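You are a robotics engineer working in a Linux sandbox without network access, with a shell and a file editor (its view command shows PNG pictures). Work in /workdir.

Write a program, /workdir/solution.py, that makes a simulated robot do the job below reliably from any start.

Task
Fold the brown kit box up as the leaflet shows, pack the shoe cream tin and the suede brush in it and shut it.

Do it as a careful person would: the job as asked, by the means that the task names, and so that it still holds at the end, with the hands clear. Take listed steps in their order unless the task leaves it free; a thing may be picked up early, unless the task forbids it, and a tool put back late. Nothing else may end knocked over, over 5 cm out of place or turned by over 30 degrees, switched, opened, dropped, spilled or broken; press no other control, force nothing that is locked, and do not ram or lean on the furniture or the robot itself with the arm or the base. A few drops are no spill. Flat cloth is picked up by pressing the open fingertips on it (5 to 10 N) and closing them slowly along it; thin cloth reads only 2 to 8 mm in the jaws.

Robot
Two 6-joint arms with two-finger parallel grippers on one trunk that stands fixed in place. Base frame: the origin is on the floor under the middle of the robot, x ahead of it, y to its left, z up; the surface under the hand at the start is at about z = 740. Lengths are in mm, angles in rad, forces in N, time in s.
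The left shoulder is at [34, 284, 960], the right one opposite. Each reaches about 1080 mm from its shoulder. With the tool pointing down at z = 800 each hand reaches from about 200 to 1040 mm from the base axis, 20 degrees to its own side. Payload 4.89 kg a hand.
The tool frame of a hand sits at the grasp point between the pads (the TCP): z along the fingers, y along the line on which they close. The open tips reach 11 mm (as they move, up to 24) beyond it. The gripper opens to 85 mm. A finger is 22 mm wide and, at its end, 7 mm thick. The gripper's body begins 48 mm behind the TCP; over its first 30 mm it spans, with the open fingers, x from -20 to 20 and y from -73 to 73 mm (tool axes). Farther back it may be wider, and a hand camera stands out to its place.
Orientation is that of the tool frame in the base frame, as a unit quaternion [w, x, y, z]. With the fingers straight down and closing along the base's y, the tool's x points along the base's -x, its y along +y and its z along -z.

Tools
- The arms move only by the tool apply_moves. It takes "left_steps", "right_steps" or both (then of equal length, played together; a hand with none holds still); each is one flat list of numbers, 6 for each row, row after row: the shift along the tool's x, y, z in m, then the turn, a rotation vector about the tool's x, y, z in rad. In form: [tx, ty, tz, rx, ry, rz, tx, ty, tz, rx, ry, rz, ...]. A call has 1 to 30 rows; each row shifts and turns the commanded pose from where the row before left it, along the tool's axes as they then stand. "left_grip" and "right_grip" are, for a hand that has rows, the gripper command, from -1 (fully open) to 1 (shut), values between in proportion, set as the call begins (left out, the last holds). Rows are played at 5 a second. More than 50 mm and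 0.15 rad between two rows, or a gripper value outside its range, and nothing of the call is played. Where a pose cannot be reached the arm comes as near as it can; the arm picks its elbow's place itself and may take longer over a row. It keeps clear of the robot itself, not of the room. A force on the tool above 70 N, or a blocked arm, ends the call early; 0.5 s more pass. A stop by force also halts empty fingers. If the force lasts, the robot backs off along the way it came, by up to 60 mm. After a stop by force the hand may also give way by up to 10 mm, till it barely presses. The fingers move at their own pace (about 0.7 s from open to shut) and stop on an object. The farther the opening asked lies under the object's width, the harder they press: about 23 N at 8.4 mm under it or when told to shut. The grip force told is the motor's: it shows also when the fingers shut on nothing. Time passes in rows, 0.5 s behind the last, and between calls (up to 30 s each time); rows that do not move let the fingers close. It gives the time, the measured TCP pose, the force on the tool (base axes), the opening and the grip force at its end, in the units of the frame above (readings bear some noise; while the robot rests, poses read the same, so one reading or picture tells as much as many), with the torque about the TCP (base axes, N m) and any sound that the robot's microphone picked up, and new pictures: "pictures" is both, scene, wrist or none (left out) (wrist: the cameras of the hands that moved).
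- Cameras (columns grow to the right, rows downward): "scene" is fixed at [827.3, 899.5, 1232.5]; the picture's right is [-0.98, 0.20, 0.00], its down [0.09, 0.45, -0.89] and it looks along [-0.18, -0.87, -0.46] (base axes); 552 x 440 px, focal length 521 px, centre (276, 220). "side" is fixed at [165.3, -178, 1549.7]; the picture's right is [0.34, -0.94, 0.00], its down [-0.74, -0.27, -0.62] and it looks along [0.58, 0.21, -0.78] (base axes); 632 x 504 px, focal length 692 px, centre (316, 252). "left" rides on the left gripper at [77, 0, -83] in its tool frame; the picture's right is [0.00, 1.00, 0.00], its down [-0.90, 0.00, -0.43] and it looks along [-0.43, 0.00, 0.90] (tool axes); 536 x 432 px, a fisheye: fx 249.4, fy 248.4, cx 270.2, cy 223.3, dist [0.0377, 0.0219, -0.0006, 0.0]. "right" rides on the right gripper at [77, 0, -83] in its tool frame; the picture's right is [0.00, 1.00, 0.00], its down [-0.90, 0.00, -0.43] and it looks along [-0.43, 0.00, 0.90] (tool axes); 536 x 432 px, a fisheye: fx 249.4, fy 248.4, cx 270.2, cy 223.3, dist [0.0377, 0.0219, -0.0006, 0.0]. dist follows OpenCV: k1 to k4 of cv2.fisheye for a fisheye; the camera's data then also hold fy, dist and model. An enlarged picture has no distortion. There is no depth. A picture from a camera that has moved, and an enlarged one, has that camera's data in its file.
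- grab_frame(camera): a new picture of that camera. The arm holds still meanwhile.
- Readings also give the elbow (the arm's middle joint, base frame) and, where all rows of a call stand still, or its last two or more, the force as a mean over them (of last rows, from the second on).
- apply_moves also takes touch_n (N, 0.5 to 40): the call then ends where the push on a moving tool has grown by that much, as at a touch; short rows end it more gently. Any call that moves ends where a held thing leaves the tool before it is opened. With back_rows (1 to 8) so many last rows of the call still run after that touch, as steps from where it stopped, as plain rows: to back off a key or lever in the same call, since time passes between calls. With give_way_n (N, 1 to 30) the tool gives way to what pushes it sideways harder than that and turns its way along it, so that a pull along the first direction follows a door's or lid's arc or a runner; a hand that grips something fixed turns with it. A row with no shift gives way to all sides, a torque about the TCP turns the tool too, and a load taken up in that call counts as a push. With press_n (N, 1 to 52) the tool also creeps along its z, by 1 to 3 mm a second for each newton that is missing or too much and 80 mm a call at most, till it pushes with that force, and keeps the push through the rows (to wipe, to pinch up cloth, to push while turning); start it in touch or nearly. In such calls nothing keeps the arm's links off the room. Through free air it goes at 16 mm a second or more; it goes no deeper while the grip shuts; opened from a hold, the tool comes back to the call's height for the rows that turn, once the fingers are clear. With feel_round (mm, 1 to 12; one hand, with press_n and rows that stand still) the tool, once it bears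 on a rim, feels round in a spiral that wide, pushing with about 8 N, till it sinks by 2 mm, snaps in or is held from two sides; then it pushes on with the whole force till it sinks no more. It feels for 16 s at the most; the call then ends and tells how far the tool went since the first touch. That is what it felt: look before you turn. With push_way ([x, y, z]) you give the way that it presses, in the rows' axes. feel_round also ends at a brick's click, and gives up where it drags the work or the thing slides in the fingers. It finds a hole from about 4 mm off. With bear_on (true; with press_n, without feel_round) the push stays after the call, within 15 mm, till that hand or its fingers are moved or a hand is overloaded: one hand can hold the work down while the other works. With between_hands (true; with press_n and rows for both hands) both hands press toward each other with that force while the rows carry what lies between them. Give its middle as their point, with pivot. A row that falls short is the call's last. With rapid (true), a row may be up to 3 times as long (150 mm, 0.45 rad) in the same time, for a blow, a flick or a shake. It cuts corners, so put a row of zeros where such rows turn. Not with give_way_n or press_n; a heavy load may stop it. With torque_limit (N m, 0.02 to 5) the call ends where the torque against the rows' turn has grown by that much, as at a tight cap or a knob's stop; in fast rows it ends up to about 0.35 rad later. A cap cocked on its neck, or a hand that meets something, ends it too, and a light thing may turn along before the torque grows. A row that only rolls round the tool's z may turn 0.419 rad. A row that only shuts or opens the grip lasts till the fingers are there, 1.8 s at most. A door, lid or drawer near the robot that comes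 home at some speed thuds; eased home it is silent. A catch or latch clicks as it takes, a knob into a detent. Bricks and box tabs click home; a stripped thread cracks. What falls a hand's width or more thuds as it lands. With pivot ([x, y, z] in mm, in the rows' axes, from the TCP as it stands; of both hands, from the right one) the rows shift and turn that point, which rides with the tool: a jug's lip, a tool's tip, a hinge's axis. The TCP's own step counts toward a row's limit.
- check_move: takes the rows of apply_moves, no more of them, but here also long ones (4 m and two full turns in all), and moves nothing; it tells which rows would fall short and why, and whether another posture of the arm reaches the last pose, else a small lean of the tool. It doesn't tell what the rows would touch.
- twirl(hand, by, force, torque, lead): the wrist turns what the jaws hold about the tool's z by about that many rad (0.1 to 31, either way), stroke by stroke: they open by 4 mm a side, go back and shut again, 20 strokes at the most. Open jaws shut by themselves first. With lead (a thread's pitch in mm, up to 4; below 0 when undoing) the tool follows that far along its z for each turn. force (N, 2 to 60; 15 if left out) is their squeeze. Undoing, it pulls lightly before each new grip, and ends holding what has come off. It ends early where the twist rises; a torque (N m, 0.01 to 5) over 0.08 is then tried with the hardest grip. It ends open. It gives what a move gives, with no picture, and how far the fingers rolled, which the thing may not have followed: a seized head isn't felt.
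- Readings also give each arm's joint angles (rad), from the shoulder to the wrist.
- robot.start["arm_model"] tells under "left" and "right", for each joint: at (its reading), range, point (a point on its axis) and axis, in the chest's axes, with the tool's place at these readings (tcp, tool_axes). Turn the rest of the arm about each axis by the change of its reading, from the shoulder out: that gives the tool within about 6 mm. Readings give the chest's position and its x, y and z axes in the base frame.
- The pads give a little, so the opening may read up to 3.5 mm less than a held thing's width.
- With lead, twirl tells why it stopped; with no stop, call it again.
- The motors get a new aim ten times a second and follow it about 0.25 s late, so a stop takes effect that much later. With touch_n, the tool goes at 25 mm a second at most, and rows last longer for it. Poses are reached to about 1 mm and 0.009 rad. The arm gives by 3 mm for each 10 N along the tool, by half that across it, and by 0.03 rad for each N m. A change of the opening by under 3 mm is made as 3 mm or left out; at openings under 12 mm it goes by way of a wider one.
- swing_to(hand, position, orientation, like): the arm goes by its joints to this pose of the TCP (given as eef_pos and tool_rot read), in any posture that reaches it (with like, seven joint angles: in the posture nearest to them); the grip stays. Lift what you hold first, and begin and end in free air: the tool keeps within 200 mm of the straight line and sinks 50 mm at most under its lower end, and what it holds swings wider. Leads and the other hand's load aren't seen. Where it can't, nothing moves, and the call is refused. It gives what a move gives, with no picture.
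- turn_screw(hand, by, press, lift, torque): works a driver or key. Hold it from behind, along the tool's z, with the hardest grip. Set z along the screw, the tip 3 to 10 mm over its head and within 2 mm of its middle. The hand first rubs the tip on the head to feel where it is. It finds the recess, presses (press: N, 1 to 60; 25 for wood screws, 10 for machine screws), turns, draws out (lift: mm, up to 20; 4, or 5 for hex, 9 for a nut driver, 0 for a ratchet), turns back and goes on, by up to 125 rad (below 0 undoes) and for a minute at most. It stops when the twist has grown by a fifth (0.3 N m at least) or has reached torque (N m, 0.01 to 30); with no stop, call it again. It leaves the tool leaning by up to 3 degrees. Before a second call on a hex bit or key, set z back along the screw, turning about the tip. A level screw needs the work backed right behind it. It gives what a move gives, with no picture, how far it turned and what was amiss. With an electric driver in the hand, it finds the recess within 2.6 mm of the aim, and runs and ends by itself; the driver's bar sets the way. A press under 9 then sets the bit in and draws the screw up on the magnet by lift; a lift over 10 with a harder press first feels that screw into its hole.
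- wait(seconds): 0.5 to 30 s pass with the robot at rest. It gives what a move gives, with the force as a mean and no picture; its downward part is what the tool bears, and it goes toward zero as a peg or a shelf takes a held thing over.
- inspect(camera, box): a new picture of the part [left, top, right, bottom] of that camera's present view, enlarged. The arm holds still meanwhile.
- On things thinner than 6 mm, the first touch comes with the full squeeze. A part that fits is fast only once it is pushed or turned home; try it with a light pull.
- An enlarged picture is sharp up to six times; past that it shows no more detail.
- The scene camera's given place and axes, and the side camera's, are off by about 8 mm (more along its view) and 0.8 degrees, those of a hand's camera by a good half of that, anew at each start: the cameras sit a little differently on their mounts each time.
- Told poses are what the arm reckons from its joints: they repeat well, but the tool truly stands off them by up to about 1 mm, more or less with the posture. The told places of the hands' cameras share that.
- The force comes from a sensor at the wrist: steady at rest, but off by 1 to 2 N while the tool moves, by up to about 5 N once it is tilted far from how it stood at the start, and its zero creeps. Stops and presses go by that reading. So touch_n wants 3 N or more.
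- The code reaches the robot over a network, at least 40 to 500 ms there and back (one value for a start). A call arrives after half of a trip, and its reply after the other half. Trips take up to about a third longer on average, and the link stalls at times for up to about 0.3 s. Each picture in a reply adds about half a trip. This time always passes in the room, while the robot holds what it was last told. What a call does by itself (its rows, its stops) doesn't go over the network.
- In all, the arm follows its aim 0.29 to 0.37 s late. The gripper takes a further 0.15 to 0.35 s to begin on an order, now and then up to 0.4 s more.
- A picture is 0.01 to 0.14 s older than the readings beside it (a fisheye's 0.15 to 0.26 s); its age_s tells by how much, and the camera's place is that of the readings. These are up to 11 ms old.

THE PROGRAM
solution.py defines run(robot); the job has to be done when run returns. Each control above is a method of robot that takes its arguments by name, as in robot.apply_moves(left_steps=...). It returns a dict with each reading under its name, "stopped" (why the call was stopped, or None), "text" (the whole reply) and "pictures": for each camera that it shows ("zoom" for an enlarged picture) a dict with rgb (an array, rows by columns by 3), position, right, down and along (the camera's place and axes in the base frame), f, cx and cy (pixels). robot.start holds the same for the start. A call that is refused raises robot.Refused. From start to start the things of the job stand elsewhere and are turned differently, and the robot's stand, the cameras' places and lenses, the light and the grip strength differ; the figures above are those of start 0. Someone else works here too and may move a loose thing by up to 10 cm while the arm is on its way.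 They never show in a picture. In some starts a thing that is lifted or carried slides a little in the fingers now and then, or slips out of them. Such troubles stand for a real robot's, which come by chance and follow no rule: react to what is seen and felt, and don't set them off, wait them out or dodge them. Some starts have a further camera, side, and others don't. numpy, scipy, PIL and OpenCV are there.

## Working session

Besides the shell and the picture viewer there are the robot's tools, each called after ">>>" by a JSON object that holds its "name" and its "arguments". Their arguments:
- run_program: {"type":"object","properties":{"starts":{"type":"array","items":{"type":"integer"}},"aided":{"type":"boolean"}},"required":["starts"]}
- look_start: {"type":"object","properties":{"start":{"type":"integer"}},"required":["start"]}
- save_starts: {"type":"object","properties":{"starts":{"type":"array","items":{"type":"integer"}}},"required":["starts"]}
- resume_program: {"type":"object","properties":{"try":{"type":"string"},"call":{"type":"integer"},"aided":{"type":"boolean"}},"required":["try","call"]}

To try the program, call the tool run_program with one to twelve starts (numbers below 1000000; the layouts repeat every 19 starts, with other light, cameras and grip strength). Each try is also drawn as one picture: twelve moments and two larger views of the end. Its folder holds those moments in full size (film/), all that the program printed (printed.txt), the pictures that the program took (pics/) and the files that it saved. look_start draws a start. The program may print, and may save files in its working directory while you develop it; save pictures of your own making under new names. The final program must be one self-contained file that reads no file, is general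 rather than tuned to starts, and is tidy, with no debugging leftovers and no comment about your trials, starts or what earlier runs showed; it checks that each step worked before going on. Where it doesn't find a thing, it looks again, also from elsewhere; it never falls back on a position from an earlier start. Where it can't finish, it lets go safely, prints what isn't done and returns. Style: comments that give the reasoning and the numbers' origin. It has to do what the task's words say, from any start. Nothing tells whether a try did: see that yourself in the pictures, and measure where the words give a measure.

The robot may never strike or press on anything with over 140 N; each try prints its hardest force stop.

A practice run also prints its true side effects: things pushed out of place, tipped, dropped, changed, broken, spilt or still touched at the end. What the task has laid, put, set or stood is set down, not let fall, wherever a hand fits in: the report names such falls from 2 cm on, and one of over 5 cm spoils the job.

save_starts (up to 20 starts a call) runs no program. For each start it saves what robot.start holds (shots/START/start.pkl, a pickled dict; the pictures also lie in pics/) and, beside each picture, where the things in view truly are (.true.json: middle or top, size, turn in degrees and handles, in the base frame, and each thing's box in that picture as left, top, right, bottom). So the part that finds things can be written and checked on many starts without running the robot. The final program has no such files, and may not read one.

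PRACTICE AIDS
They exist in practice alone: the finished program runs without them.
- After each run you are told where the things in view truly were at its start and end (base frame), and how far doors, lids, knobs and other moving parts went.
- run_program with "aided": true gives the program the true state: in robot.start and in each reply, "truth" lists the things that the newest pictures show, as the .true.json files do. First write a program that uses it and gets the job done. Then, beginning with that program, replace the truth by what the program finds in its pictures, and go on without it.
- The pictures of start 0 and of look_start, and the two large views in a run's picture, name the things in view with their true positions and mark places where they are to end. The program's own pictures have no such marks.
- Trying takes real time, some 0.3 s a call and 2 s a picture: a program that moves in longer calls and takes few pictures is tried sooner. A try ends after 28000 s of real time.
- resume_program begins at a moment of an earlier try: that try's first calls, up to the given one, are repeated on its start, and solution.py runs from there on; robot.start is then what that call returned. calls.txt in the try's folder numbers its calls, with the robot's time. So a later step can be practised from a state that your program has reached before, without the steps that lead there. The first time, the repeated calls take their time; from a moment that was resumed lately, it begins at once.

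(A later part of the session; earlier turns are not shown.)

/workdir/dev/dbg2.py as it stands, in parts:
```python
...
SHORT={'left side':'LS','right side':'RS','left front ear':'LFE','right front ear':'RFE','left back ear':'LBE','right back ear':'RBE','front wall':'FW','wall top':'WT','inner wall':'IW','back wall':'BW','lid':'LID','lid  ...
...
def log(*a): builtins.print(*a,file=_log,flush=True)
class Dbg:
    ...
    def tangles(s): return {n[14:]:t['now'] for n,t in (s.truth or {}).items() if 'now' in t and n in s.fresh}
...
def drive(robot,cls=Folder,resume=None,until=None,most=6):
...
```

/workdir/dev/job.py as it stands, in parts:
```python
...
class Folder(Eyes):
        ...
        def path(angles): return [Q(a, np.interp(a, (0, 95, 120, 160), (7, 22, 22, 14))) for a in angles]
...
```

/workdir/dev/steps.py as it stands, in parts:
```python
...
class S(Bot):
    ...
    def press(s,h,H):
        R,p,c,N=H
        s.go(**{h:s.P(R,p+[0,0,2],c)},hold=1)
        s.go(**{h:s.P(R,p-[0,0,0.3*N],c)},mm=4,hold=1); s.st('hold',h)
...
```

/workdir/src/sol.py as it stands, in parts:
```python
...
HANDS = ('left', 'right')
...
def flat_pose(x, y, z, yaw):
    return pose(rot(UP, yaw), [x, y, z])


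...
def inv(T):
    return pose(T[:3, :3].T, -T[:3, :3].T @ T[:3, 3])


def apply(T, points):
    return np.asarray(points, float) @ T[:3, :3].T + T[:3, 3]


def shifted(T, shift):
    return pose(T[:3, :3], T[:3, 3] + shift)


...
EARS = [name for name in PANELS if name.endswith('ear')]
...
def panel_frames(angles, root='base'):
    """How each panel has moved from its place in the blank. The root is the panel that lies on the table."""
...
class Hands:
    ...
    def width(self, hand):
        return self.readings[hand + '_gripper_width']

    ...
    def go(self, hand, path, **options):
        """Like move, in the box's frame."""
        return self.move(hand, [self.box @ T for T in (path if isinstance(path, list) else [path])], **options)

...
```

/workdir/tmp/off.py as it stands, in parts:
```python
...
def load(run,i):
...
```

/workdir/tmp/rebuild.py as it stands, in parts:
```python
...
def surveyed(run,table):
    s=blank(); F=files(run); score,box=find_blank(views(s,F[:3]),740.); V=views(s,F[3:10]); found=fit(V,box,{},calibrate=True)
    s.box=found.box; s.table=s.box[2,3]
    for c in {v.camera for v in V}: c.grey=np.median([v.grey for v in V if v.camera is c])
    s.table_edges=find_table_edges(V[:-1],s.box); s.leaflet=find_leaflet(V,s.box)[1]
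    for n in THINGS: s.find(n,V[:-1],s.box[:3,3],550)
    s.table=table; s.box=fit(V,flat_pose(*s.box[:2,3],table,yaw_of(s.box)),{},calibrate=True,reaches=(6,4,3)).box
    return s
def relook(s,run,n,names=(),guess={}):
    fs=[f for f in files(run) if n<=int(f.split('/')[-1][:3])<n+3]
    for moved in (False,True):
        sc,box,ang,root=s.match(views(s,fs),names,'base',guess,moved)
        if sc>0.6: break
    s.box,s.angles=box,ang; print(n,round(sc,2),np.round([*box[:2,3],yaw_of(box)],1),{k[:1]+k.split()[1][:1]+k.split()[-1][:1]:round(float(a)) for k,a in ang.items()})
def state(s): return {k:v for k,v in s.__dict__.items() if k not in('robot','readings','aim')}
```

```bash
cd /workdir; python3 - <<'EOF'
import sys; sys.path.insert(0,'/workdir/tmp')
from rebuild import *
s=surveyed('065_start130',741.3)
s.angles={'left side':80,'right side':80,**dict.fromkeys(EARS,89)}
s.box=flat_pose(650,150,741.3,-22)
relook(s,'065_start130',169); relook(s,'065_start130',169)
import os; os.makedirs('/workdir/runs/zz_130',exist_ok=True)
pickle.dump({7:state(s)},open('/workdir/tmp/st130.pkl','wb'))
EOF
rmdir runs/zz_130; cat > solution.py <<'EOF'
import sys; sys.path.insert(0,'/workdir/dev')
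from dbg2 import *
class T(Folder):
    def __init__(s,robot):
        super().__init__(robot); s.__dict__.update(pickle.load(open('/workdir/tmp/st130.pkl','rb'))[7]); s.opening={h:0 for h in HANDS}
def run(robot): drive(robot,T,resume=('../tmp/empty',7),until=7,most=1)
EOF
mkdir -p tmp/empty; python3 -c "
import pickle; pickle.dump({7:{}},open('/workdir/tmp/empty/states2.pkl','wb'))"; cp solution.py tmp/stub130.py
```

```text
169 0.99 [634.6 203.2 -22.6] {'lss': 79, 'rss': 80, 'lfe': 89, 'lbe': 89, 'rfe': 89, 'rbe': 89}
169 0.99 [634.6 203.2 -22.6] {'lss': 79, 'rss': 80, 'lfe': 90, 'lbe': 89, 'rfe': 89, 'rbe': 90}
```

>>> {"name": "resume_program", "arguments": {"try": "065_start130", "call": 144, "aided": true}}

```text
start 130: the program ran to its end; ended at 548 s after 96 calls; force stops 0; side effects: none; picture: runs/067_start130/film.png
truly, at the start (base frame, mm): brown kit box middle [681.0, 167.0, 741.0], turned -51.0 degrees; shoe cream tin middle [439.0, 59.0, 750.0], turned -159.0 degrees; brown kit box inside top [682.0, 168.0, 743.0], turned -51.0 degrees; suede brush middle [524.0, -5.0, 752.0], turned -64.0 degrees; brown kit box right front ear middle [673.0, 5.0, 741.0], turned to -0.0 degrees (shut 90.0, open 0.0); brown kit box inner wall middle [552.0, 65.0, 741.0], turned to -0.0 degrees (shut 90.0, open 0.0); brown kit box wall top middle [574.0, 83.0, 741.0], turned to -0.0 degrees (shut 90.0, open 0.0); brown kit box left back ear middle [688.0, 329.0, 741.0], turned to 0.0 degrees (shut 90.0, open 0.0); brown kit box front wall middle [597.0, 101.0, 741.0], turned to -0.0 degrees (shut 90.0, open 0.0); brown kit box left lid wing middle [777.0, 387.0, 741.0], turned to 0.0 degrees (shut 90.0, open 0.0); brown kit box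 left side middle [604.0, 263.0, 741.0], turned to 0.0 degrees (shut 90.0, open 0.0); brown kit box back wall middle [764.0, 234.0, 741.0], turned to -0.0 degrees (shut 90.0, open 0.0); brown kit box lid middle [844.0, 298.0, 741.0], turned to 0.0 degrees (shut 90.0, open 0.0); brown kit box right side middle [757.0, 72.0, 741.0], turned to 0.0 degrees (shut 90.0, open 0.0); brown kit box left front ear middle [520.0, 196.0, 741.0], turned to -0.0 degrees (shut 90.0, open 0.0); brown kit box lid flap middle [921.0, 359.0, 741.0], turned to 0.0 degrees (shut 90.0, open 0.0)
truly, at the end (base frame, mm): brown kit box middle [631.0, 216.0, 741.0], turned -27.0 degrees; shoe cream tin middle [439.0, 59.0, 750.0], turned -159.0 degrees; brown kit box inside top [632.0, 217.0, 743.0], turned -27.0 degrees; suede brush middle [459.0, -23.0, 752.0], turned -68.0 degrees; brown kit box right side middle [720.0, 169.0, 767.0], turned to 81.3 degrees (shut 90.0, open 0.0); brown kit box right back ear middle [732.0, 254.0, 771.0], turned to 86.1 degrees (shut 90.0, open 0.0); brown kit box right front ear middle [658.0, 113.0, 771.0], turned to 88.6 degrees (shut 90.0, open 0.0); brown kit box inner wall middle [591.0, 139.0, 796.0], turned to 57.1 degrees (shut 90.0, open 0.0); brown kit box wall top middle [580.0, 117.0, 785.0], turned to 53.9 degrees (shut 90.0, open 0.0); brown kit box back wall middle [681.0, 311.0, 741.0], turned to 0.0 degrees (shut 90.0, open 0.0); brown kit box front wall middle [586.0, 129.0, 762.0], turned to 52.2 degrees (shut 90.0, open 0.0); brown kit box left back ear middle [604.0, 320.0, 771.0], turned to 86.2 degrees (shut 90.0, open 0.0); brown kit box left front ear middle [531.0, 177.0, 771.0], turned to 86.4 degrees (shut 90.0, open 0.0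); brown kit box left side middle [543.0, 262.0, 767.0], turned to 82.1 degrees (shut 90.0, open 0.0); brown kit box right lid wing middle [828.0, 353.0, 742.0], turned to 0.1 degrees (shut 90.0, open 0.0); brown kit box lid middle [728.0, 401.0, 741.0], turned to -0.0 degrees (shut 90.0, open 0.0)
truly, parts that move: brown kit box right front ear turns from 90 (shut) to 0 (open) degrees: -0 at the start, -14.9 to 165.6 on the way, 88.6 at the end; brown kit box inner wall turns from 90 (shut) to 0 (open) degrees: -0 at the start, -0 to 110.1 on the way, 57.1 at the end; brown kit box wall top turns from 90 (shut) to 0 (open) degrees: -0 at the start, -0 to 97.5 on the way, 53.9 at the end; brown kit box left back ear turns from 90 (shut) to 0 (open) degrees: 0 at the start, -18 to 162.5 on the way, 86.2 at the end; brown kit box front wall turns from 90 (shut) to 0 (open) degrees: -0 at the start, -0 to 90.7 on the way, 52.2 at the end; brown kit box left lid wing turns from 90 (shut) to 0 (open) degrees: 0 at the start, 0 to 0 on the way, 0 at the end; brown kit box left side turns from 90 (shut) to 0 (open) degrees: 0 at the start, 0 to 142.8 on the way, 82.1 at the end; brown kit box back wall turns from 90 (shut) to 0 (open) degrees: -0 at the start, -0 to 0.3 on the way, 0 at the end
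not ok 7 front wall up and rolled over
```

```bash
cd /workdir; cut -c1-135 runs/067_start130/log.txt
```

```text
== 7 front wall up and rolled over @0 t=361 cpu=1
 plan 13 [('r', ''), ('l', 26)]
 [5] LOOK b [0.94] (0.2,-0.3,-0.1) d(-0.6,-0.7,0.4) 
 [6] front:1440 L(96.8,12.2,8.8) F(0.1,-0.4,0.4) w45 LBE=87 LFE=89 LS=80 RBE=86 RFE=88 RS=79 d(-0.6,-0.7,0.4)
 [7] front:1441 L(96.8,12.2,8.9) F(-0.1,-0.6,0.3) w3 RS=91 d(0.6,-0.1,-0.0)
 [8] bear:1182 L(96.6,12.6,5.6) F(2.3,-2.7,31.5) w3  d(0.2,-0.3,-0.1)
 [11] LOOK b [0.9] (0.8,0.3,-0.4) d(-0.6,-0.6,0.3) 
 [12] feel_beside:1213 R(15.5,-206.8,6.8) F(-0.3,0.3,0.2)   d(-0.6,-0.6,0.3)
  ![13] stopped in row 7 (right hand): the force on the tool changed by as much as was asked; the commanded  
 [13] feel_beside:1215 R(15.6,-206.7,-0.2) F(0.3,0.2,0.3)   d(-0.8,-0.3,0.3)
 [14] pry:1235 R(16.5,-199.7,-0.4) F(0.1,-1.3,1.5)   d(-0.8,-0.3,0.3)
 [15] pry:1241 R(16.6,-198.9,-0.5) F(-0.3,-9.3,3.9)   d(-0.8,-0.3,0.3)
 [16] pry:1241 R(16.5,-198.8,-0.5) F(-0.8,-8.9,3.7)   d(-0.9,-0.1,0.2)
 [17] pry:1241 R(16.4,-198.6,-0.5) F(-0.6,-10.6,4.3)   d(-1.0,0.3,0.3)
 [18] pry:1242 R(15.4,-188.2,36.7) F(-3.9,-10.2,1.4)  FW=7 IW=14 WT=14 d(-1.1,1.4,0.1)
 [19] pry:1245 R(17.0,-203.8,10.6) F(0.0,0.7,-0.8)  FW=0 IW=1 WT=1 d(-1.2,1.5,0.0)
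 [20] pry:1235 R(16.7,-197.3,-0.4) F(-0.9,-3.6,2.6)   d(-1.2,1.5,0.0)
 [21] pry:1241 R(16.8,-197.2,-0.4) F(-1.4,-8.0,3.7)   d(-1.2,1.5,0.0)
 [22] pry:1242 R(16.9,-148.5,85.6) F(-0.3,-2.4,-0.5)  FW=48 IW=9 WT=10 d(-1.4,1.7,-0.1)
 [23] pry:1245 R(17.0,-205.0,28.9) F(0.1,0.8,-0.8)  FW=21 IW=1 WT=1 d(-1.4,1.7,-0.1)
 [24] roll_wall:1389 R(-8.9,-206.0,7.8) F(0.2,0.2,-0.2)   d(-1.4,1.7,-0.1)
 [25] roll_wall:1391 R(-9.1,-108.2,74.9) F(-0.3,-1.4,-0.2)  FW=75 IW=6 WT=6 d(-1.4,1.7,-0.1)
 [26] roll_wall:1395 R(-8.6,-94.1,74.9) F(0.7,-2.6,0.4)  FW=86 d(-1.4,1.9,0.0)
 [27] roll_wall:1395 R(-8.6,-88.3,75.0) F(0.3,-2.2,0.9)  FW=90 d(-1.4,1.9,0.0)
 [28] roll_wall:1395 R(-8.7,-84.0,74.1) F(-1.9,-5.7,4.0)  IW=8 LFE=92 RFE=90 WT=11 d(-1.4,1.9,0.0)
 [29] roll_wall:1395 R(-8.5,-78.4,72.0) F(-0.6,-5.6,6.8)  IW=11 LFE=93 WT=24 d(-1.5,2.1,0.0)
 [30] roll_wall:1395 R(-8.7,-73.4,68.3) F(-0.0,-3.5,7.4)  LFE=96 WT=39 d(-1.8,2.6,-0.1)
 [31] roll_wall:1395 R(-8.7,-71.6,65.5) F(-1.5,-1.3,12.0)  IW=13 WT=46 d(-1.8,2.6,-0.1)
 [32] roll_wall:1395 R(-8.6,-70.9,58.4) F(0.1,1.6,9.3)  IW=15 LS=84 WT=66 d(-1.8,2.6,-0.1)
 [33] roll_wall:1395 R(-8.6,-71.1,57.9) F(-0.0,1.3,8.6)  WT=68 d(-1.8,2.6,-0.1)
 [34] front:1458 R(-8.3,-47.5,56.1) F(0.0,-2.4,3.5)  LS=86 WT=73 d(-1.8,2.6,-0.1)
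 [35] front:1459 R(-8.1,-47.1,52.1) F(-0.1,-0.0,3.7) w51 FW=88 WT=76 d(-1.8,2.6,-0.1)
 [36] front:1460 R(16.4,-64.2,51.4) F(-0.1,-0.7,2.1) w50 LFE=94 WT=79 d(-1.8,2.6,-0.1)
 [37] close_wall:1409 R(16.3,-63.9,41.8) F(-0.6,0.2,5.0) w51 IW=27 LS=88 d(-1.8,2.6,-0.1)
 [38] close_wall:1409 R(16.2,-61.9,36.2) F(-1.1,1.0,4.9) w46 IW=37 LFE=92 d(-1.8,2.6,-0.1)
 [39] close_wall:1409 R(16.4,-64.3,28.3) F(0.2,0.4,3.3) w37 LFE=90 WT=94 d(-2.0,2.6,-0.2)
 [40] close_wall:1409 R(16.1,-66.8,21.5) F(0.2,2.4,4.7) w31 IW=47 LS=90 WT=98 d(-2.0,2.6,-0.2)
 [41] close_wall:1409 R(15.9,-68.5,11.5) F(0.3,2.5,3.3) w29 IW=58 d(-1.8,2.4,-0.1)
 [42] close_wall:1414 R(16.3,-74.7,11.8) F(1.6,10.0,1.8) w17 IW=95 WT=75 d(-2.0,-0.2,0.6)
 [43] close_wall:1414 R(16.4,-77.9,12.3) F(2.1,9.4,1.7) w10 IW=110 WT=70 d(-2.1,-0.4,0.5)
 [44] seat_tabs:1424 R(16.7,-78.8,14.2) F(0.3,0.3,-0.8) w24 LS=88 d(-2.1,-0.4,0.5)
 [45] seat_tabs:1425 R(16.5,-78.5,70.4) F(-0.0,0.1,-0.6) w24  d(-2.1,-0.4,0.5)
 [46] seat_tabs:1426 R(16.8,-76.2,64.2) F(0.0,0.2,-0.1)   d(-2.1,-0.3,0.6)
 [47] seat_tabs:1429 R(15.3,-75.7,56.6) F(1.0,0.4,4.3)  FW=52 IW=64 LFE=87 WT=53 d(-2.1,-0.3,0.6)
 [48] seat_tabs:1429 R(14.8,-75.9,53.5) F(0.2,-0.5,7.6)  IW=66 LS=90 WT=56 d(-2.1,-0.3,0.6)
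 [49] seat_tabs:1429 R(14.8,-75.5,53.2) F(-0.5,-1.7,15.3)  LFE=92 d(-2.1,-0.3,0.6)
 [50] seat_tabs:1429 R(14.8,-75.2,53.1) F(-3.5,-3.2,21.9)  LFE=94 d(-2.1,-0.3,0.6)
 [51] seat_tabs:1429 R(14.9,-74.9,53.0) F(-4.3,-4.7,27.8)  LFE=98 d(-2.1,-0.3,0.6)
 [52] seat_tabs:1432 R(14.8,-76.5,75.4) F(0.1,-0.1,-0.8)  IW=61 LFE=92 LS=84 WT=54 d(-2.3,-0.1,0.5)
 [53] release:784 L(94.5,12.2,1.4) F(1.1,-2.4,19.6) w34 LS=82 RFE=88 RS=83 d(-3.4,0.3,0.6)
 [57] LOOK b [0.94, 0.95, 0.83] (-3.8,1.6,0.2) d(-1.0,-0.9,0.3) FW=51/51 IW=50/60
 RETRY front wall up and rolled over: not yet
 [61] LOOK b [0.98] (0.2,-0.3,0.0) d(-1.1,-0.6,0.2) IW=49/60
 plan 12 [('r', ''), ('l', 26)]
 [66] LOOK b [0.98] (-0.1,-0.0,-0.0) d(-1.0,-0.6,0.2) IW=48/60
 [67] front:1440 L(96.0,12.0,8.2) F(-0.1,0.1,0.5) w45  d(-1.0,-0.6,0.2)
 [68] front:1441 L(96.0,12.0,8.2) F(-0.2,-0.4,0.0) w3 RS=92 d(-0.3,-0.3,0.2)
 [69] bear:1182 L(96.0,12.3,5.5) F(1.4,-2.0,31.1) w3  d(-0.3,-0.3,0.2)
 [72] LOOK b [0.88] (0.5,0.5,-0.2) d(-1.0,-0.7,0.2) IW=47/60
 [73] front:1449 R(-9.9,-148.5,11.9) F(-0.2,-0.1,-0.4)   d(-1.0,-0.7,0.2)
 [74] front:1450 R(-14.9,-79.0,50.4) F(-12.3,-25.9,1.0)  FW=91 IW=53 LFE=95 RFE=90 WT=44 d(-0.3,12.9,-3.9)
 [75] front:1458 R(-19.8,-59.5,52.2) F(-24.9,-39.4,6.1)  WT=47 d(1.1,29.5,-9.8)
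 [76] front:1459 R(-9.5,-47.5,53.3) F(-0.1,-3.2,5.1) w50 LS=85 WT=58 d(-3.6,30.8,-13.0)
 [77] front:1460 R(15.8,-65.0,50.4) F(0.1,-0.5,-0.7) w49  d(-3.6,27.0,-11.8)
 [78] close_wall:1409 R(15.3,-63.9,42.9) F(-0.3,1.6,6.9) w51 IW=73 LFE=94 RFE=92 d(-3.6,26.0,-11.5)
 [79] close_wall:1409 R(15.5,-62.3,34.8) F(0.4,1.5,3.5) w45 IW=82 LS=87 WT=64 d(-3.8,25.5,-11.6)
 [80] close_wall:1409 R(15.8,-64.0,27.9) F(0.4,3.0,3.2) w39 IW=95 LFE=91 RFE=90 WT=68 d(-3.8,25.0,-11.2)
 [81] close_wall:1409 R(15.6,-66.3,22.2) F(1.5,6.0,4.1) w32 IW=104 WT=70 d(-4.0,23.5,-11.0)
 [82] close_wall:1409 R(16.5,-66.8,14.8) F(2.5,9.5,7.1) w31  d(-4.0,21.9,-10.5)
 [83] close_wall:1414 R(18.8,-72.2,15.8) F(9.6,19.8,5.8) w11 IW=110 LFE=90 d(-5.9,9.0,-5.9)
 [84] seat_tabs:1424 R(15.6,-74.1,14.1) F(0.4,1.7,-0.7) w24 IW=104 WT=69 d(-5.8,8.6,-5.7)
 [85] seat_tabs:1425 R(14.8,-74.4,70.7) F(0.2,-0.1,-0.9) w24 FW=86 IW=68 WT=67 d(-5.2,7.6,-5.1)
 [86] seat_tabs:1426 R(15.4,-72.7,64.7) F(0.5,-0.2,-0.6)  IW=66 d(-5.2,7.8,-5.0)
 [87] seat_tabs:1429 R(15.1,-71.3,56.2) F(0.4,0.1,4.2)   d(-5.0,7.9,-4.9)
 [88] seat_tabs:1429 R(15.3,-71.1,55.7) F(-0.6,-1.6,13.2)  IW=62 d(-4.8,7.9,-5.0)
 [89] seat_tabs:1429 R(15.6,-70.0,54.9) F(-1.1,-1.8,20.6)  IW=58 WT=76 d(-4.8,7.9,-5.0)
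 [90] seat_tabs:1429 R(15.8,-69.3,54.2) F(-0.6,-0.5,24.1)  LS=89 WT=81 d(-4.8,7.9,-5.0)
 [91] seat_tabs:1432 R(15.0,-71.6,74.8) F(0.0,0.2,-0.2)  WT=71 d(-4.8,7.9,-5.0)
 [92] release:784 L(93.9,10.8,1.6) F(0.9,-5.0,18.7) w34 FW=52 LFE=86 LS=82 RS=81 WT=54 d(-5.4,8.3,-4.6)
 [96] LOOK b [0.95, 0.96, 0.84] (-4.8,9.4,-4.7) d(-0.7,-1.3,0.3) FW=53/52 IW=50/57
 RETRY front wall up and rolled over: not yet
Traceback (most recent call last):
  File "/workdir/dev/dbg2.py", line 71, in drive
    try: ok=s.attempt(*job)
            ~~~~~~~~~^^^^^^
  File "/workdir/src/sol.py", line 1826, in attempt
    print(f'{steps[0].label}: not yet')
    ~~~~~^^^^^^^^^^^^^^^^^^^^^^^^^^^^^^
  File "/workdir/dev/dbg2.py", line 57, in say
    if s.retries>most: raise SystemError('too many retries')
                       ^^^^^^^^^^^^^^^^^^^^^^^^^^^^^^^^^^^^^
SystemError: too many retries

NOT OK front wall up and rolled over
END 96 t=547 BW=0 FW=52 IW=57 LBE=86 LFE=86 LS=82 LID=-0 RBE=86 RFE=89 RW=0 RS=81 WT=54
```

```bash
cd /workdir
for d in runs/056_* runs/066_* runs/062_*; do echo "## $d $(grep -A1 '== 7' $d/log.txt | tail -1)"; grep -h "close_wall\|seat_tabs" $d/log.txt | tail -14 | grep -A3 -B1 " w[0-9] \| w1[01] " | cut -c1-110 | sed 's/close_wall/cw/;s/seat_tabs/st/' | head -4; done
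```

```text
## runs/056_start38  plan 22 [('r', ''), ('l', 14)]
 [188] cw:1403 R(33.6,-74.6,13.5) F(-3.5,7.9,3.7) w18 FW=89 IW=89 WT=79 d(0.9,0.6,-0.8)
 [189] cw:1403 R(33.6,-78.6,13.9) F(-4.1,4.7,3.6) w10 IW=109 WT=71 d(1.1,0.2,-0.7)
 [190] st:1413 R(34.8,-78.1,14.6) F(-0.0,0.7,-0.3) w24 IW=101 RS=89 WT=78 d(1.1,0.2,-0.7)
 [191] st:1414 R(35.0,-78.1,70.4) F(-0.1,-0.3,-0.4) w24  d(1.0,0.4,-0.7)
## runs/056_start39  plan 22 [('r', ''), ('l', 14)]
 [174] cw:1398 R(34.4,-68.6,12.1) F(-0.7,1.6,3.9) w28 IW=56 RFE=90 d(0.6,2.1,0.5)
 [175] cw:1403 R(34.0,-78.1,12.9) F(0.9,-2.6,5.3) w9 IW=109 RS=88 WT=71 d(0.2,0.6,0.1)
 [176] st:1413 R(34.4,-77.5,15.4) F(0.3,-0.2,-0.1) w24 IW=101 WT=78 d(0.2,0.6,0.1)
 [177] st:1414 R(34.4,-77.4,71.4) F(0.1,0.2,0.4) w24  d(0.2,0.6,0.1)
## runs/056_start41  plan 22 [('r', ''), ('l', 14)]
 [174] cw:1398 R(35.7,-68.8,12.3) F(-0.3,2.9,3.1) w28 IW=59 d(-1.6,3.1,0.1)
 [175] cw:1403 R(35.4,-76.2,13.8) F(-1.3,7.0,4.9) w9 IW=109 RS=88 WT=71 d(-1.5,2.1,-0.2)
 [176] st:1413 R(35.7,-75.9,15.0) F(-0.1,-0.1,-0.1) w24 IW=102 WT=78 d(-1.5,2.1,-0.2)
 [177] st:1414 R(35.4,-76.6,71.0) F(-0.2,0.2,-0.6) w24  d(-1.5,2.1,-0.2)
## runs/056_start50  plan 22 [('r', ''), ('l', 14)]
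 [186] cw:1398 R(34.4,-68.7,11.9) F(-0.2,2.5,4.1) w28 IW=58 d(0.8,2.4,0.1)
 [187] cw:1403 R(33.9,-77.2,13.3) F(-1.5,1.2,4.9) w9 IW=109 RS=88 WT=72 d(0.8,1.1,-0.0)
 [188] st:1413 R(34.6,-76.4,14.7) F(-0.2,-0.6,-0.2) w24 IW=102 WT=78 d(0.8,1.1,-0.0)
 [189] st:1414 R(33.9,-76.4,70.4) F(0.7,0.1,0.2) w24  d(0.8,1.1,-0.0)
## runs/056_start52  plan 22 [('r', ''), ('l', 14)]
 [173] cw:1398 R(36.0,-68.2,13.0) F(0.0,1.7,4.4) w29 IW=55 RFE=90 d(0.1,2.3,0.2)
 [174] cw:1403 R(35.2,-78.6,13.1) F(-1.8,-2.8,4.9) w9 IW=108 RS=88 WT=72 d(-0.0,0.4,-0.4)
 [175] st:1413 R(36.1,-77.7,15.3) F(0.1,-0.2,-0.5) w24 IW=101 WT=78 d(-0.0,0.4,-0.4)
 [176] st:1414 R(36.2,-77.4,70.8) F(0.3,-0.8,-1.0) w24  d(-0.0,0.4,-0.4)
## runs/056_start56  plan 20 [('r', ''), ('l', 14)]
 [177] cw:1398 R(-15.3,-69.7,9.9) F(-0.8,2.0,3.8) w28 IW=60 d(1.5,0.5,0.2)
 [178] cw:1403 R(-15.3,-77.9,10.8) F(-2.7,3.4,6.2) w9 FW=90 IW=108 RS=88 WT=72 d(1.8,-0.4,-0.0)
 [179] st:1413 R(-15.0,-78.4,13.2) F(-0.6,0.4,0.3) w24 IW=102 WT=78 d(1.8,-0.4,-0.0)
 [180] st:1414 R(-14.6,-78.6,69.5) F(-0.2,-0.3,0.0) w24  d(1.8,-0.4,-0.0)
## runs/066_start111  plan 19 [('r', ''), ('l', 2)]
 [187] cw:1409 R(34.8,-69.7,11.0) F(0.5,2.4,2.5) w28 IW=62 d(0.7,2.6,0.5)
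 [188] cw:1414 R(34.1,-77.4,12.4) F(-2.1,4.9,5.4) w9 FW=90 IW=108 RS=88 WT=72 d(0.5,1.1,-0.1)
 [189] st:1424 R(35.2,-77.9,13.7) F(0.1,-0.3,-0.7) w24 IW=101 WT=78 d(0.5,1.1,-0.1)
 [190] st:1425 R(35.1,-76.9,69.9) F(0.9,0.1,-0.7) w24  d(0.6,1.3,-0.0)
## runs/066_start130  plan 14 [('r', ''), ('l', 2)]
 [189] cw:1414 R(33.8,-75.0,12.1) F(-3.2,9.7,2.2) w18 IW=88 WT=80 d(-0.7,-1.5,-0.1)
 [190] cw:1414 R(33.9,-79.9,12.2) F(-2.2,4.1,2.1) w9 IW=109 WT=71 d(-0.6,-1.9,-0.4)
 [191] st:1424 R(35.7,-79.9,14.0) F(0.2,0.6,-0.2) w24 IW=100 RS=89 WT=79 d(-0.5,-1.7,-0.3)
 [192] st:1425 R(34.8,-80.4,70.4) F(0.2,0.4,-0.8) w24  d(-0.5,-1.7,-0.3)
## runs/062_start102 
## runs/062_start108 
```

```bash
cd /workdir; sed -n '/^Panel = /,/^def rims/p' src/p1.py | head -70; for d in runs/050_* runs/051_*; do echo -n "$(basename $d) "; sed -n '/== 7/,/== 8/p' $d/log.txt | grep -A1 -m1 " w[6-9] \| w1[01] " | sed 's/^ \[[0-9]*\] [a-z_]*:[0-9]* //' | tr '\n' '|' | cut -c1-170; echo; done
```

```text
Panel = namedtuple('Panel', 'parent hinge out outline')  # "out" points from the hinge to the free edge


def mirrored(half):
    return half + [(-x, y) for x, y in reversed(half)]


def blank_panels():
    """The panels of the flat blank, each after the one that it hangs on."""
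    inner_wall = [(93, -139.3), (90.5, -187.5), (72, -187.5), (67, -191), (39, -191), (33, -187.5)]
    side = [(96.5, -78.2), (147.7, -78.2), (147.7, 78.2), (96.5, 78.2)]
    wing = [(92, 140), (102, 142), (110, 147), (118, 155), (125, 167), (135, 191), (135, 264), (92, 279)]
    ear = [(99, 78.2), (145.3, 78.2), (145.3, 118), (136, 137), (99, 137)]
    panels = {
        'base': Panel(None, (0, 0), X, mirrored([(96.5, -81.7), (96.5, 81.7)])),
        'front wall': Panel('base', (0, -81.7), -Y, mirrored([(95, -81.7), (95, -132.7)])),
        'wall top': Panel('front wall', (0, -132.7), -Y, mirrored([(93, -132.7), (93, -139.3)])),
        'inner wall': Panel('wall top', (0, -139.3), -Y, mirrored(inner_wall)),
        'back wall': Panel('base', (0, 81.7), Y, mirrored([(96, 81.7), (96, 132.7)])),
        'lid': Panel('back wall', (0, 132.7), Y, mirrored([(92, 132.7), (92, 285.8)])),
        'lid flap': Panel('lid', (0, 285.8), Y, mirrored([(87, 285.8), (87, 288), (74.5, 329)])),
    }
    for name, sx in SIDES.items():
        panels[f'{name} side'] = Panel('base', (96.5 * sx, 0), sx * X, [(x * sx, y) for x, y in side])
        panels[f'{name} lid wing'] = Panel('lid', (92 * sx, 215), sx * X, [(x * sx, y) for x, y in wing])
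        for end, sy in (('front', -1), ('back', 1)):
            outline = [(x * sx, y * sy) for x, y in ear]
            panels[f'{name} {end} ear'] = Panel(f'{name} side', (122 * sx, 78.2 * sy), sy * Y, outline)
    return panels


def along_outline(outline, pitch):
    corners = np.array(outline, float)
    return np.vstack([np.linspace(a, b, int(np.linalg.norm(b - a) / pitch) + 1, endpoint=False)
                      for a, b in zip(corners, np.roll(corners, -1, 0))])


def face_points(outline):
    """Points on a panel, closer together than a finger is wide."""
    corners = np.array(outline, np.float32)
    (x0, y0), (x1, y1) = corners.min(0), corners.max(0)
    inner = [(x, y) for x in np.arange(x0, x1, 14.) for y in np.arange(y0, y1, 14.)
             if cv2.pointPolygonTest(corners, (float(x), float(y)), False) > 0]
    points = np.vstack([along_outline(outline, 8), np.reshape(inner, (-1, 2))])
    return np.column_stack([points, np.full(len(points), CARD / 2)])


def rim_points(outline):
    """A panel's outline on its lower and on its upper face."""
    return np.array([[[*point, z] for point in along_outline(outline, 7)] for z in (0, CARD)])


PANELS = blank_panels()
FACE = {name: face_points(panel.outline) for name, panel in PANELS.items()}
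RIM = {name: rim_points(panel.outline) for name, panel in PANELS.items()}
EARS = [name for name in PANELS if name.endswith('ear')]
TRAY = [name for name in PANELS if 'lid' not in name and name not in ('base', 'back wall')]


def panel_frames(angles, root='base'):
    """How each panel has moved from its place in the blank. The root is the panel that lies on the table."""
    frames = {'base': np.eye(4)}
    for name, panel in PANELS.items():
        if panel.parent:
            R, hinge = rot(np.cross(panel.out, UP), angles.get(name, 0)), np.array([*panel.hinge, CARD / 2])
            frames[name] = frames[panel.parent] @ pose(R, hinge - R @ hinge)
    back = inv(frames[root])
    return {name: back @ T for name, T in frames.items()}


050_start0 R(33.1,-80.4,14.0) F(-3.6,9.4,1.0) w10 IW=110 WT=71 d(0.3,-1.4,-1.1)|R(34.8,-81.4,14.3) F(0.2,0.9,-0.8) w24 IW=100 RS=89 WT=78 d(0.3,-1.4,-1.1)|

050_start1 R(34.0,-78.0,13.3) F(-1.1,5.9,1.2) w9 IW=109 d(0.3,0.4,-0.4)|R(34.9,-77.2,14.7) F(-0.3,0.2,-0.3) w24 IW=101 WT=78 d(0.3,0.4,-0.4)|

050_start10 R(35.8,-77.8,12.6) F(-3.3,0.1,4.4) w9 IW=109 RS=88 WT=71 d(-0.9,0.7,0.2)|R(36.3,-77.8,14.4) F(-0.6,0.5,-0.7) w24 IW=101 WT=78 d(-0.9,0.7,0.2)|

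050_start12 R(34.8,-78.1,12.1) F(-1.6,1.2,4.8) w9 IW=109 RS=88 WT=71 d(-0.9,-0.1,-0.0)|R(34.8,-78.4,13.4) F(-0.2,0.0,-0.5) w24 IW=101 WT=78 d(-0.9,-0.1,-0.0)|

050_start13 R(33.7,-80.5,13.1) F(-2.5,5.8,2.5) w10 IW=109 WT=71 d(0.0,-1.9,-0.7)|R(35.3,-79.5,14.7) F(-0.2,0.8,-0.2) w24 IW=101 WT=78 d(0.0,-1.9,-0.7)|

050_start14 R(35.1,-77.7,13.0) F(-3.3,-0.8,5.5) w9 FW=90 IW=109 RS=88 WT=71 d(-0.3,0.4,-0.4)|R(35.6,-77.0,14.6) F(0.2,-0.1,-1.3) w24 IW=101 WT=78 d(-0.3,0.4,-0.4)|

050_start15 R(34.8,-78.8,11.5) F(-1.0,1.0,5.5) w9 FW=90 IW=109 RS=88 WT=71 d(-0.7,-1.2,-0.2)|R(34.9,-78.8,13.7) F(0.1,0.2,-0.4) w24 IW=101 WT=78 d(-0.7,-1.2,-0.2)|

050_start16 R(34.5,-78.8,11.1) F(-1.0,2.9,3.6) w9 IW=109 RS=88 WT=71 d(0.2,-0.4,0.2)|R(34.9,-79.3,13.7) F(-0.2,-0.1,0.1) w24 IW=102 WT=77 d(0.2,-0.4,0.2)|

050_start17 R(34.5,-77.3,13.1) F(-0.3,2.2,4.4) w9 FW=90 IW=109 RS=88 WT=71 d(0.5,1.2,-0.2)|R(34.7,-76.9,14.5) F(-0.2,0.2,-0.6) w24 IW=102 WT=77 d(0.5,1.2,-0.2)|

050_start18 
050_start3 R(34.5,-78.2,13.3) F(-3.8,7.0,3.2) w10 IW=109 RS=89 WT=71 d(0.0,0.8,-0.4)|R(35.5,-78.0,15.1) F(-0.3,-0.3,0.2) w24 IW=101 WT=78 d(0.0,0.8,-0.4)|

050_start4 R(33.5,-80.9,12.9) F(-0.2,8.3,1.3) w10 IW=110 d(0.2,-1.0,-0.9)|R(34.7,-81.4,15.1) F(0.5,0.2,-0.3) w24 IW=102 WT=77 d(0.2,-1.0,-0.9)|

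051_start21 R(34.9,-76.9,11.7) F(-1.0,5.6,4.7) w9 FW=90 IW=110 RS=88 WT=71 d(0.4,1.4,0.2)|R(34.4,-77.4,13.0) F(0.2,-0.2,-0.2) w24 IW=102 WT=77 d(0.4,1.4,0.2)|

051_start24 R(34.8,-77.9,13.0) F(-2.3,-2.1,4.3) w9 IW=109 RS=88 WT=71 d(-0.4,0.5,0.4)|R(35.1,-76.4,14.8) F(-0.6,-0.2,-0.9) w24 IW=102 WT=78 d(-0.4,0.5,0.4)|

051_start25 R(34.9,-80.4,13.7) F(-3.7,8.3,1.0) w9 IW=109 WT=71 d(0.1,-2.4,-0.7)|R(35.7,-80.6,15.0) F(-0.1,-0.3,-0.3) w24 IW=101 RS=89 WT=78 d(0.1,-2.4,-0.7)|

051_start26 R(34.7,-77.1,11.7) F(0.1,5.2,4.4) w9 IW=109 WT=71 d(1.0,1.0,0.3)|R(35.1,-77.7,13.1) F(-0.1,0.4,-0.6) w24 IW=102 WT=77 d(0.9,0.8,0.3)|

051_start27 R(36.5,-77.7,11.4) F(3.1,0.6,-0.1) w10  d(1.0,-0.4,0.5)|R(35.7,-77.8,14.8) F(-0.3,-0.5,0.0) w24  d(1.0,-0.4,0.5)|

051_start28 R(34.8,-77.3,13.1) F(-1.6,-0.2,6.8) w10 IW=109 RS=88 WT=71 d(0.2,1.3,-0.6)|R(35.2,-76.6,13.6) F(0.1,-0.1,-0.5) w24 IW=101 WT=78 d(0.2,1.3,-0.6)|

051_start29 R(36.0,-78.4,13.5) F(-2.2,0.8,6.8) w9 IW=109 WT=71 d(0.8,0.3,-0.0)|R(36.7,-78.6,13.7) F(-0.1,0.5,0.6) w24 IW=101 WT=78 d(0.8,0.3,-0.0)|

051_start30 R(35.3,-78.5,14.0) F(-0.5,1.1,4.4) w9 IW=110 RS=88 WT=70 d(-0.8,-0.9,0.5)|R(35.5,-78.9,15.6) F(0.3,0.7,-0.5) w24 IW=102 WT=78 d(-0.8,-0.9,0.5)|

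051_start36 R(34.2,-78.0,13.8) F(-1.3,-0.8,6.1) w9 IW=109 RS=88 WT=71 d(1.8,1.2,-0.1)|R(34.8,-77.4,15.3) F(0.3,-0.2,-0.3) w24 IW=101 WT=78 d(1.8,1.2,-0.1)|

051_start37 R(-15.3,-77.9,13.5) F(-1.3,2.5,3.7) w9 IW=109 RS=88 WT=71 d(1.4,0.7,0.4)|R(-15.2,-77.5,14.6) F(0.3,0.4,0.0) w24 IW=100 WT=79 d(1.4,0.7,0.4)|
```

```bash
cd /workdir; cat > dev/fine.py <<'EOF'
from dbg2 import *
def changes(s):
    A=s.tangles()
    if not all(n in A for n in ('front wall','wall top','inner wall')): return '?'
    F=panel_frames(A); t=apply(F['inner wall'],[50,-191,1.35])
    return ' '.join(f'{SHORT[n]}={A.get(n,-1):.1f}' for n in ('front wall','wall top','inner wall','left side','right side'))+f' tab({t[1]:.1f},{t[2]:.1f}) W{min(s.width(h) for h in HANDS[1:]):.1f}'
Dbg.changes=changes
class From130(Folder):
    def __init__(s,robot):
        super().__init__(robot); s.__dict__.update(pickle.load(open('/workdir/tmp/st130.pkl','rb'))[7]); s.opening={h:0 for h in HANDS}
EOF
cat > solution.py <<'EOF'
import sys; sys.path.insert(0,'/workdir/dev')
from fine import *
class T(From130):
    def close_wall(s,hand,astride,stations):
        y=super().close_wall(hand,astride,stations); log('exit',y)
        A=inv(s.box)@s.aim[hand]
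        for dy in (-2,-4,-6): s.go(hand,shifted(A,Y*dy),mm=3,rest=4)
        for dy in (-3,0,3): s.go(hand,shifted(A,Y*dy),mm=3,rest=4)
        return y
def run(robot): drive(robot,T,resume=('../tmp/empty',7),until=7,most=0)
EOF
```

```text
(no output)
```

>>> {"name": "resume_program", "arguments": {"try": "065_start130", "call": 144, "aided": true}}

```text
start 130: the program ran to its end; ended at 485 s after 63 calls; force stops 0; side effects: none; picture: runs/068_start130/film.png
truly, at the start (base frame, mm): brown kit box middle [681.0, 167.0, 741.0], turned -51.0 degrees; shoe cream tin middle [439.0, 59.0, 750.0], turned -159.0 degrees; brown kit box inside top [682.0, 168.0, 743.0], turned -51.0 degrees; suede brush middle [524.0, -5.0, 752.0], turned -64.0 degrees; brown kit box right front ear middle [673.0, 5.0, 741.0], turned to -0.0 degrees (shut 90.0, open 0.0); brown kit box inner wall middle [552.0, 65.0, 741.0], turned to -0.0 degrees (shut 90.0, open 0.0); brown kit box wall top middle [574.0, 83.0, 741.0], turned to -0.0 degrees (shut 90.0, open 0.0); brown kit box left back ear middle [688.0, 329.0, 741.0], turned to 0.0 degrees (shut 90.0, open 0.0); brown kit box front wall middle [597.0, 101.0, 741.0], turned to -0.0 degrees (shut 90.0, open 0.0); brown kit box left lid wing middle [777.0, 387.0, 741.0], turned to 0.0 degrees (shut 90.0, open 0.0); brown kit box left side middle [604.0, 263.0, 741.0], turned to 0.0 degrees (shut 90.0, open 0.0); brown kit box back wall middle [764.0, 234.0, 741.0], turned to -0.0 degrees (shut 90.0, open 0.0); brown kit box lid middle [844.0, 298.0, 741.0], turned to 0.0 degrees (shut 90.0, open 0.0); brown kit box right side middle [757.0, 72.0, 741.0], turned to 0.0 degrees (shut 90.0, open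 0.0); brown kit box left front ear middle [520.0, 196.0, 741.0], turned to -0.0 degrees (shut 90.0, open 0.0); brown kit box lid flap middle [921.0, 359.0, 741.0], turned to 0.0 degrees (shut 90.0, open 0.0)
truly, at the end (base frame, mm): brown kit box middle [631.0, 204.0, 742.0], turned -22.0 degrees; shoe cream tin middle [439.0, 59.0, 750.0], turned -159.0 degrees; brown kit box inside top [632.0, 206.0, 743.0], turned -22.0 degrees; suede brush middle [459.0, -23.0, 752.0], turned -68.0 degrees; brown kit box right side middle [720.0, 168.0, 767.0], turned to 91.6 degrees (shut 90.0, open 0.0); brown kit box right back ear middle [724.0, 253.0, 766.0], turned to 86.2 degrees (shut 90.0, open 0.0); brown kit box right front ear middle [663.0, 106.0, 766.0], turned to 89.6 degrees (shut 90.0, open 0.0); brown kit box wall top middle [602.0, 131.0, 794.0], turned to 69.7 degrees (shut 90.0, open 0.0); brown kit box inner wall middle [603.0, 135.0, 770.0], turned to 108.5 degrees (shut 90.0, open 0.0); brown kit box front wall middle [601.0, 128.0, 767.0], turned to 89.8 degrees (shut 90.0, open 0.0); brown kit box back wall middle [672.0, 303.0, 742.0], turned to -0.0 degrees (shut 90.0, open 0.0); brown kit box left back ear middle [598.0, 304.0, 768.0], turned to 86.5 degrees (shut 90.0, open 0.0); brown kit box left front ear middle [539.0, 157.0, 768.0], turned to 89.6 degrees (shut 90.0, open 0.0); brown kit box left side middle [541.0, 241.0, 767.0], turned to 88.3 degrees (shut 90.0, open 0.0); brown kit box right lid wing middle [815.0, 359.0, 742.0], turned to 0.0 degrees (shut 90.0, open 0.0); brown kit box lid middle [710.0, 398.0, 741.0], turned to 0.0 degrees (shut 90.0, open 0.0)
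truly, parts that move: brown kit box right front ear turns from 90 (shut) to 0 (open) degrees: -0 at the start, -0 to 90.2 on the way, 89.6 at the end; brown kit box inner wall turns from 90 (shut) to 0 (open) degrees: -0 at the start, -0 to 110 on the way, 108.5 at the end; brown kit box wall top turns from 90 (shut) to 0 (open) degrees: -0 at the start, -0 to 97.6 on the way, 69.7 at the end; brown kit box left back ear turns from 90 (shut) to 0 (open) degrees: 0 at the start, 0 to 86.6 on the way, 86.5 at the end; brown kit box front wall turns from 90 (shut) to 0 (open) degrees: -0 at the start, -0 to 90.6 on the way, 89.8 at the end; brown kit box left lid wing turns from 90 (shut) to 0 (open) degrees: 0 at the start, 0 to 0 on the way, 0 at the end; brown kit box left side turns from 90 (shut) to 0 (open) degrees: 0 at the start, 0 to 90.1 on the way, 88.3 at the end; brown kit box back wall turns from 90 (shut) to 0 (open) degrees: -0 at the start, -0.1 to 0.3 on the way, -0 at the end
not ok 7 front wall up and rolled over
```

```bash
cd /workdir; sed -n '/front:1460/,/RETRY/p' $(ls -d runs/068_*)/log.txt | sed 's/close_wall/cw/;s/seat_tabs/st/' | cut -c1-160
```

```text
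 [37] front:1460 R(16.2,-64.8,51.4) F(-0.0,-0.8,2.2) w50 FW=86.5 WT=81.4 IW=12.2 LS=87.3 RS=91.9 tab(-26.7,53.5) W50.4 d(-1.3,1.7,-0.1)
 [38] cw:1409 R(16.0,-64.7,41.2) F(-0.8,0.0,5.6) w51 FW=86.7 WT=81.6 IW=26.5 LS=88.5 RS=91.6 tab(-28.2,40.4) W51.1 d(-1.3,1.7,-0.1)
 [39] cw:1409 R(15.9,-63.3,35.3) F(0.3,-0.6,3.6) w44 FW=87.1 WT=92.9 IW=24.5 LS=89.3 RS=91.5 tab(-30.6,30.8) W44.3 d(-1.3,1.7,-0.1)
 [40] cw:1409 R(16.0,-64.1,29.0) F(0.4,1.5,5.0) w39 FW=88.0 WT=97.4 IW=30.5 LS=90.1 RS=91.5 tab(-35.0,21.4) W38.9 d(-1.3,1.7,-0.1)
 [41] cw:1409 R(15.8,-67.8,22.1) F(-0.3,1.8,5.3) w32 FW=88.5 WT=97.6 IW=47.0 LS=90.1 RS=91.5 tab(-45.4,10.3) W31.7 d(-1.3,1.7,-0.1)
 [42] cw:1409 R(15.6,-68.8,12.1) F(-0.1,2.5,3.5) w28 FW=88.8 WT=97.6 IW=58.6 LS=90.1 RS=91.5 tab(-54.4,4.7) W28.4 d(-1.3,1.7,-0.1)
 [43] cw:1414 R(16.0,-74.6,12.1) F(1.7,12.1,2.4) w18 FW=88.8 WT=79.1 IW=89.0 LS=89.6 RS=91.5 tab(-64.6,3.4) W18.0 d(-1.4,-0.9,0.6)
 [44] cw:1414 R(16.1,-78.8,12.8) F(1.8,6.5,3.1) w10 FW=89.9 WT=70.1 IW=109.9 LS=88.5 RS=91.7 tab(-75.5,2.9) W9.7 d(-1.4,-1.1,0.7)
exit -78.95864509688965
 [45] cw:7 R(16.1,-79.0,12.8) F(0.4,11.4,2.3) w10 FW=89.9 WT=70.1 IW=110.0 LS=88.5 RS=91.7 tab(-75.6,2.9) W9.7 d(-1.4,-1.1,0.7)
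 [46] cw:7 R(16.5,-79.8,12.6) F(3.9,16.7,0.3) w10 FW=89.9 WT=70.2 IW=109.9 LS=88.5 RS=91.7 tab(-75.6,2.9) W9.7 d(-1.8,-2.2,0.7)
 [47] cw:7 R(16.7,-81.2,12.8) F(3.2,18.4,0.0) w10 FW=89.9 WT=70.2 IW=109.9 LS=88.4 RS=91.7 tab(-75.6,2.9) W9.7 d(-2.1,-3.5,1.4)
 [48] cw:8 R(16.8,-81.3,12.8) F(1.2,8.4,2.0) w10 FW=89.9 WT=70.5 IW=109.6 LS=88.4 RS=91.7 tab(-75.6,2.9) W9.7 d(-2.0,-4.1,1.3)
 [49] cw:8 R(16.7,-81.1,12.7) F(0.6,-1.2,3.4) w10 FW=89.9 WT=70.8 IW=109.3 LS=88.4 RS=91.7 tab(-75.6,2.8) W9.7 d(-2.1,-3.5,1.4)
 [50] cw:8 R(16.2,-80.0,12.5) F(0.0,-6.5,5.0) w10 FW=89.9 WT=70.9 IW=109.2 LS=88.4 RS=91.7 tab(-75.6,2.8) W9.7 d(-2.1,-2.5,0.8)
 [51] st:1424 R(15.7,-79.1,14.3) F(0.2,-0.0,-0.2) w24 FW=89.8 WT=70.2 IW=108.5 LS=88.3 RS=91.7 tab(-74.3,2.9) W24.5 d(-1.9,-2.4,0.7)
 [52] st:1425 R(16.0,-79.8,70.4) F(0.1,-0.3,-0.4) w24 FW=89.8 WT=70.4 IW=108.4 LS=88.3 RS=91.7 tab(-74.4,2.9) W24.5 d(-1.8,-2.2,0.7)
 [53] st:1426 R(16.5,-77.1,64.5) F(-0.0,0.3,0.3)  FW=89.8 WT=70.4 IW=108.3 LS=88.3 RS=91.7 tab(-74.3,2.9) W0.0 d(-1.8,-2.2,0.7)
 [54] st:1429 R(14.6,-77.0,55.5) F(0.2,-1.5,2.6)  FW=89.8 WT=69.5 IW=109.0 LS=88.3 RS=91.7 tab(-74.2,3.0) W0.0 d(-1.8,-2.2,0.7)
 [55] st:1429 R(14.6,-76.9,55.2) F(-0.3,-1.9,11.9)  FW=89.8 WT=69.5 IW=109.0 LS=88.3 RS=91.7 tab(-74.2,3.0) W0.0 d(-1.8,-2.2,0.7)
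 [56] st:1429 R(14.6,-76.8,55.1) F(-1.3,-4.1,20.0)  FW=89.8 WT=69.6 IW=108.9 LS=88.3 RS=91.7 tab(-74.2,3.0) W0.0 d(-1.9,-1.8,0.9)
 [57] st:1429 R(14.6,-76.6,55.0) F(-2.3,-6.1,26.1)  FW=89.9 WT=69.6 IW=108.9 LS=88.3 RS=91.7 tab(-74.2,3.0) W0.0 d(-1.9,-1.8,0.9)
 [58] st:1432 R(14.8,-77.1,75.6) F(-0.1,-0.4,-0.6)  FW=89.8 WT=69.5 IW=108.9 LS=88.3 RS=91.7 tab(-74.1,3.0) W0.0 d(-2.1,-1.4,0.7)
 [59] release:784 L(93.9,11.2,1.5) F(2.3,-5.0,20.2) w33 FW=89.8 WT=69.5 IW=108.8 LS=88.3 RS=91.6 tab(-74.0,3.0) W0.0 d(-3.5,-0.9,0.7)
 [63] LOOK b [0.95, 0.95, 0.89] (-3.2,-0.5,0.6) d(-0.8,-0.1,0.5) FW=90/90 WT=88/70 IW=90/108
 RETRY front wall up and rolled over: not yet
```

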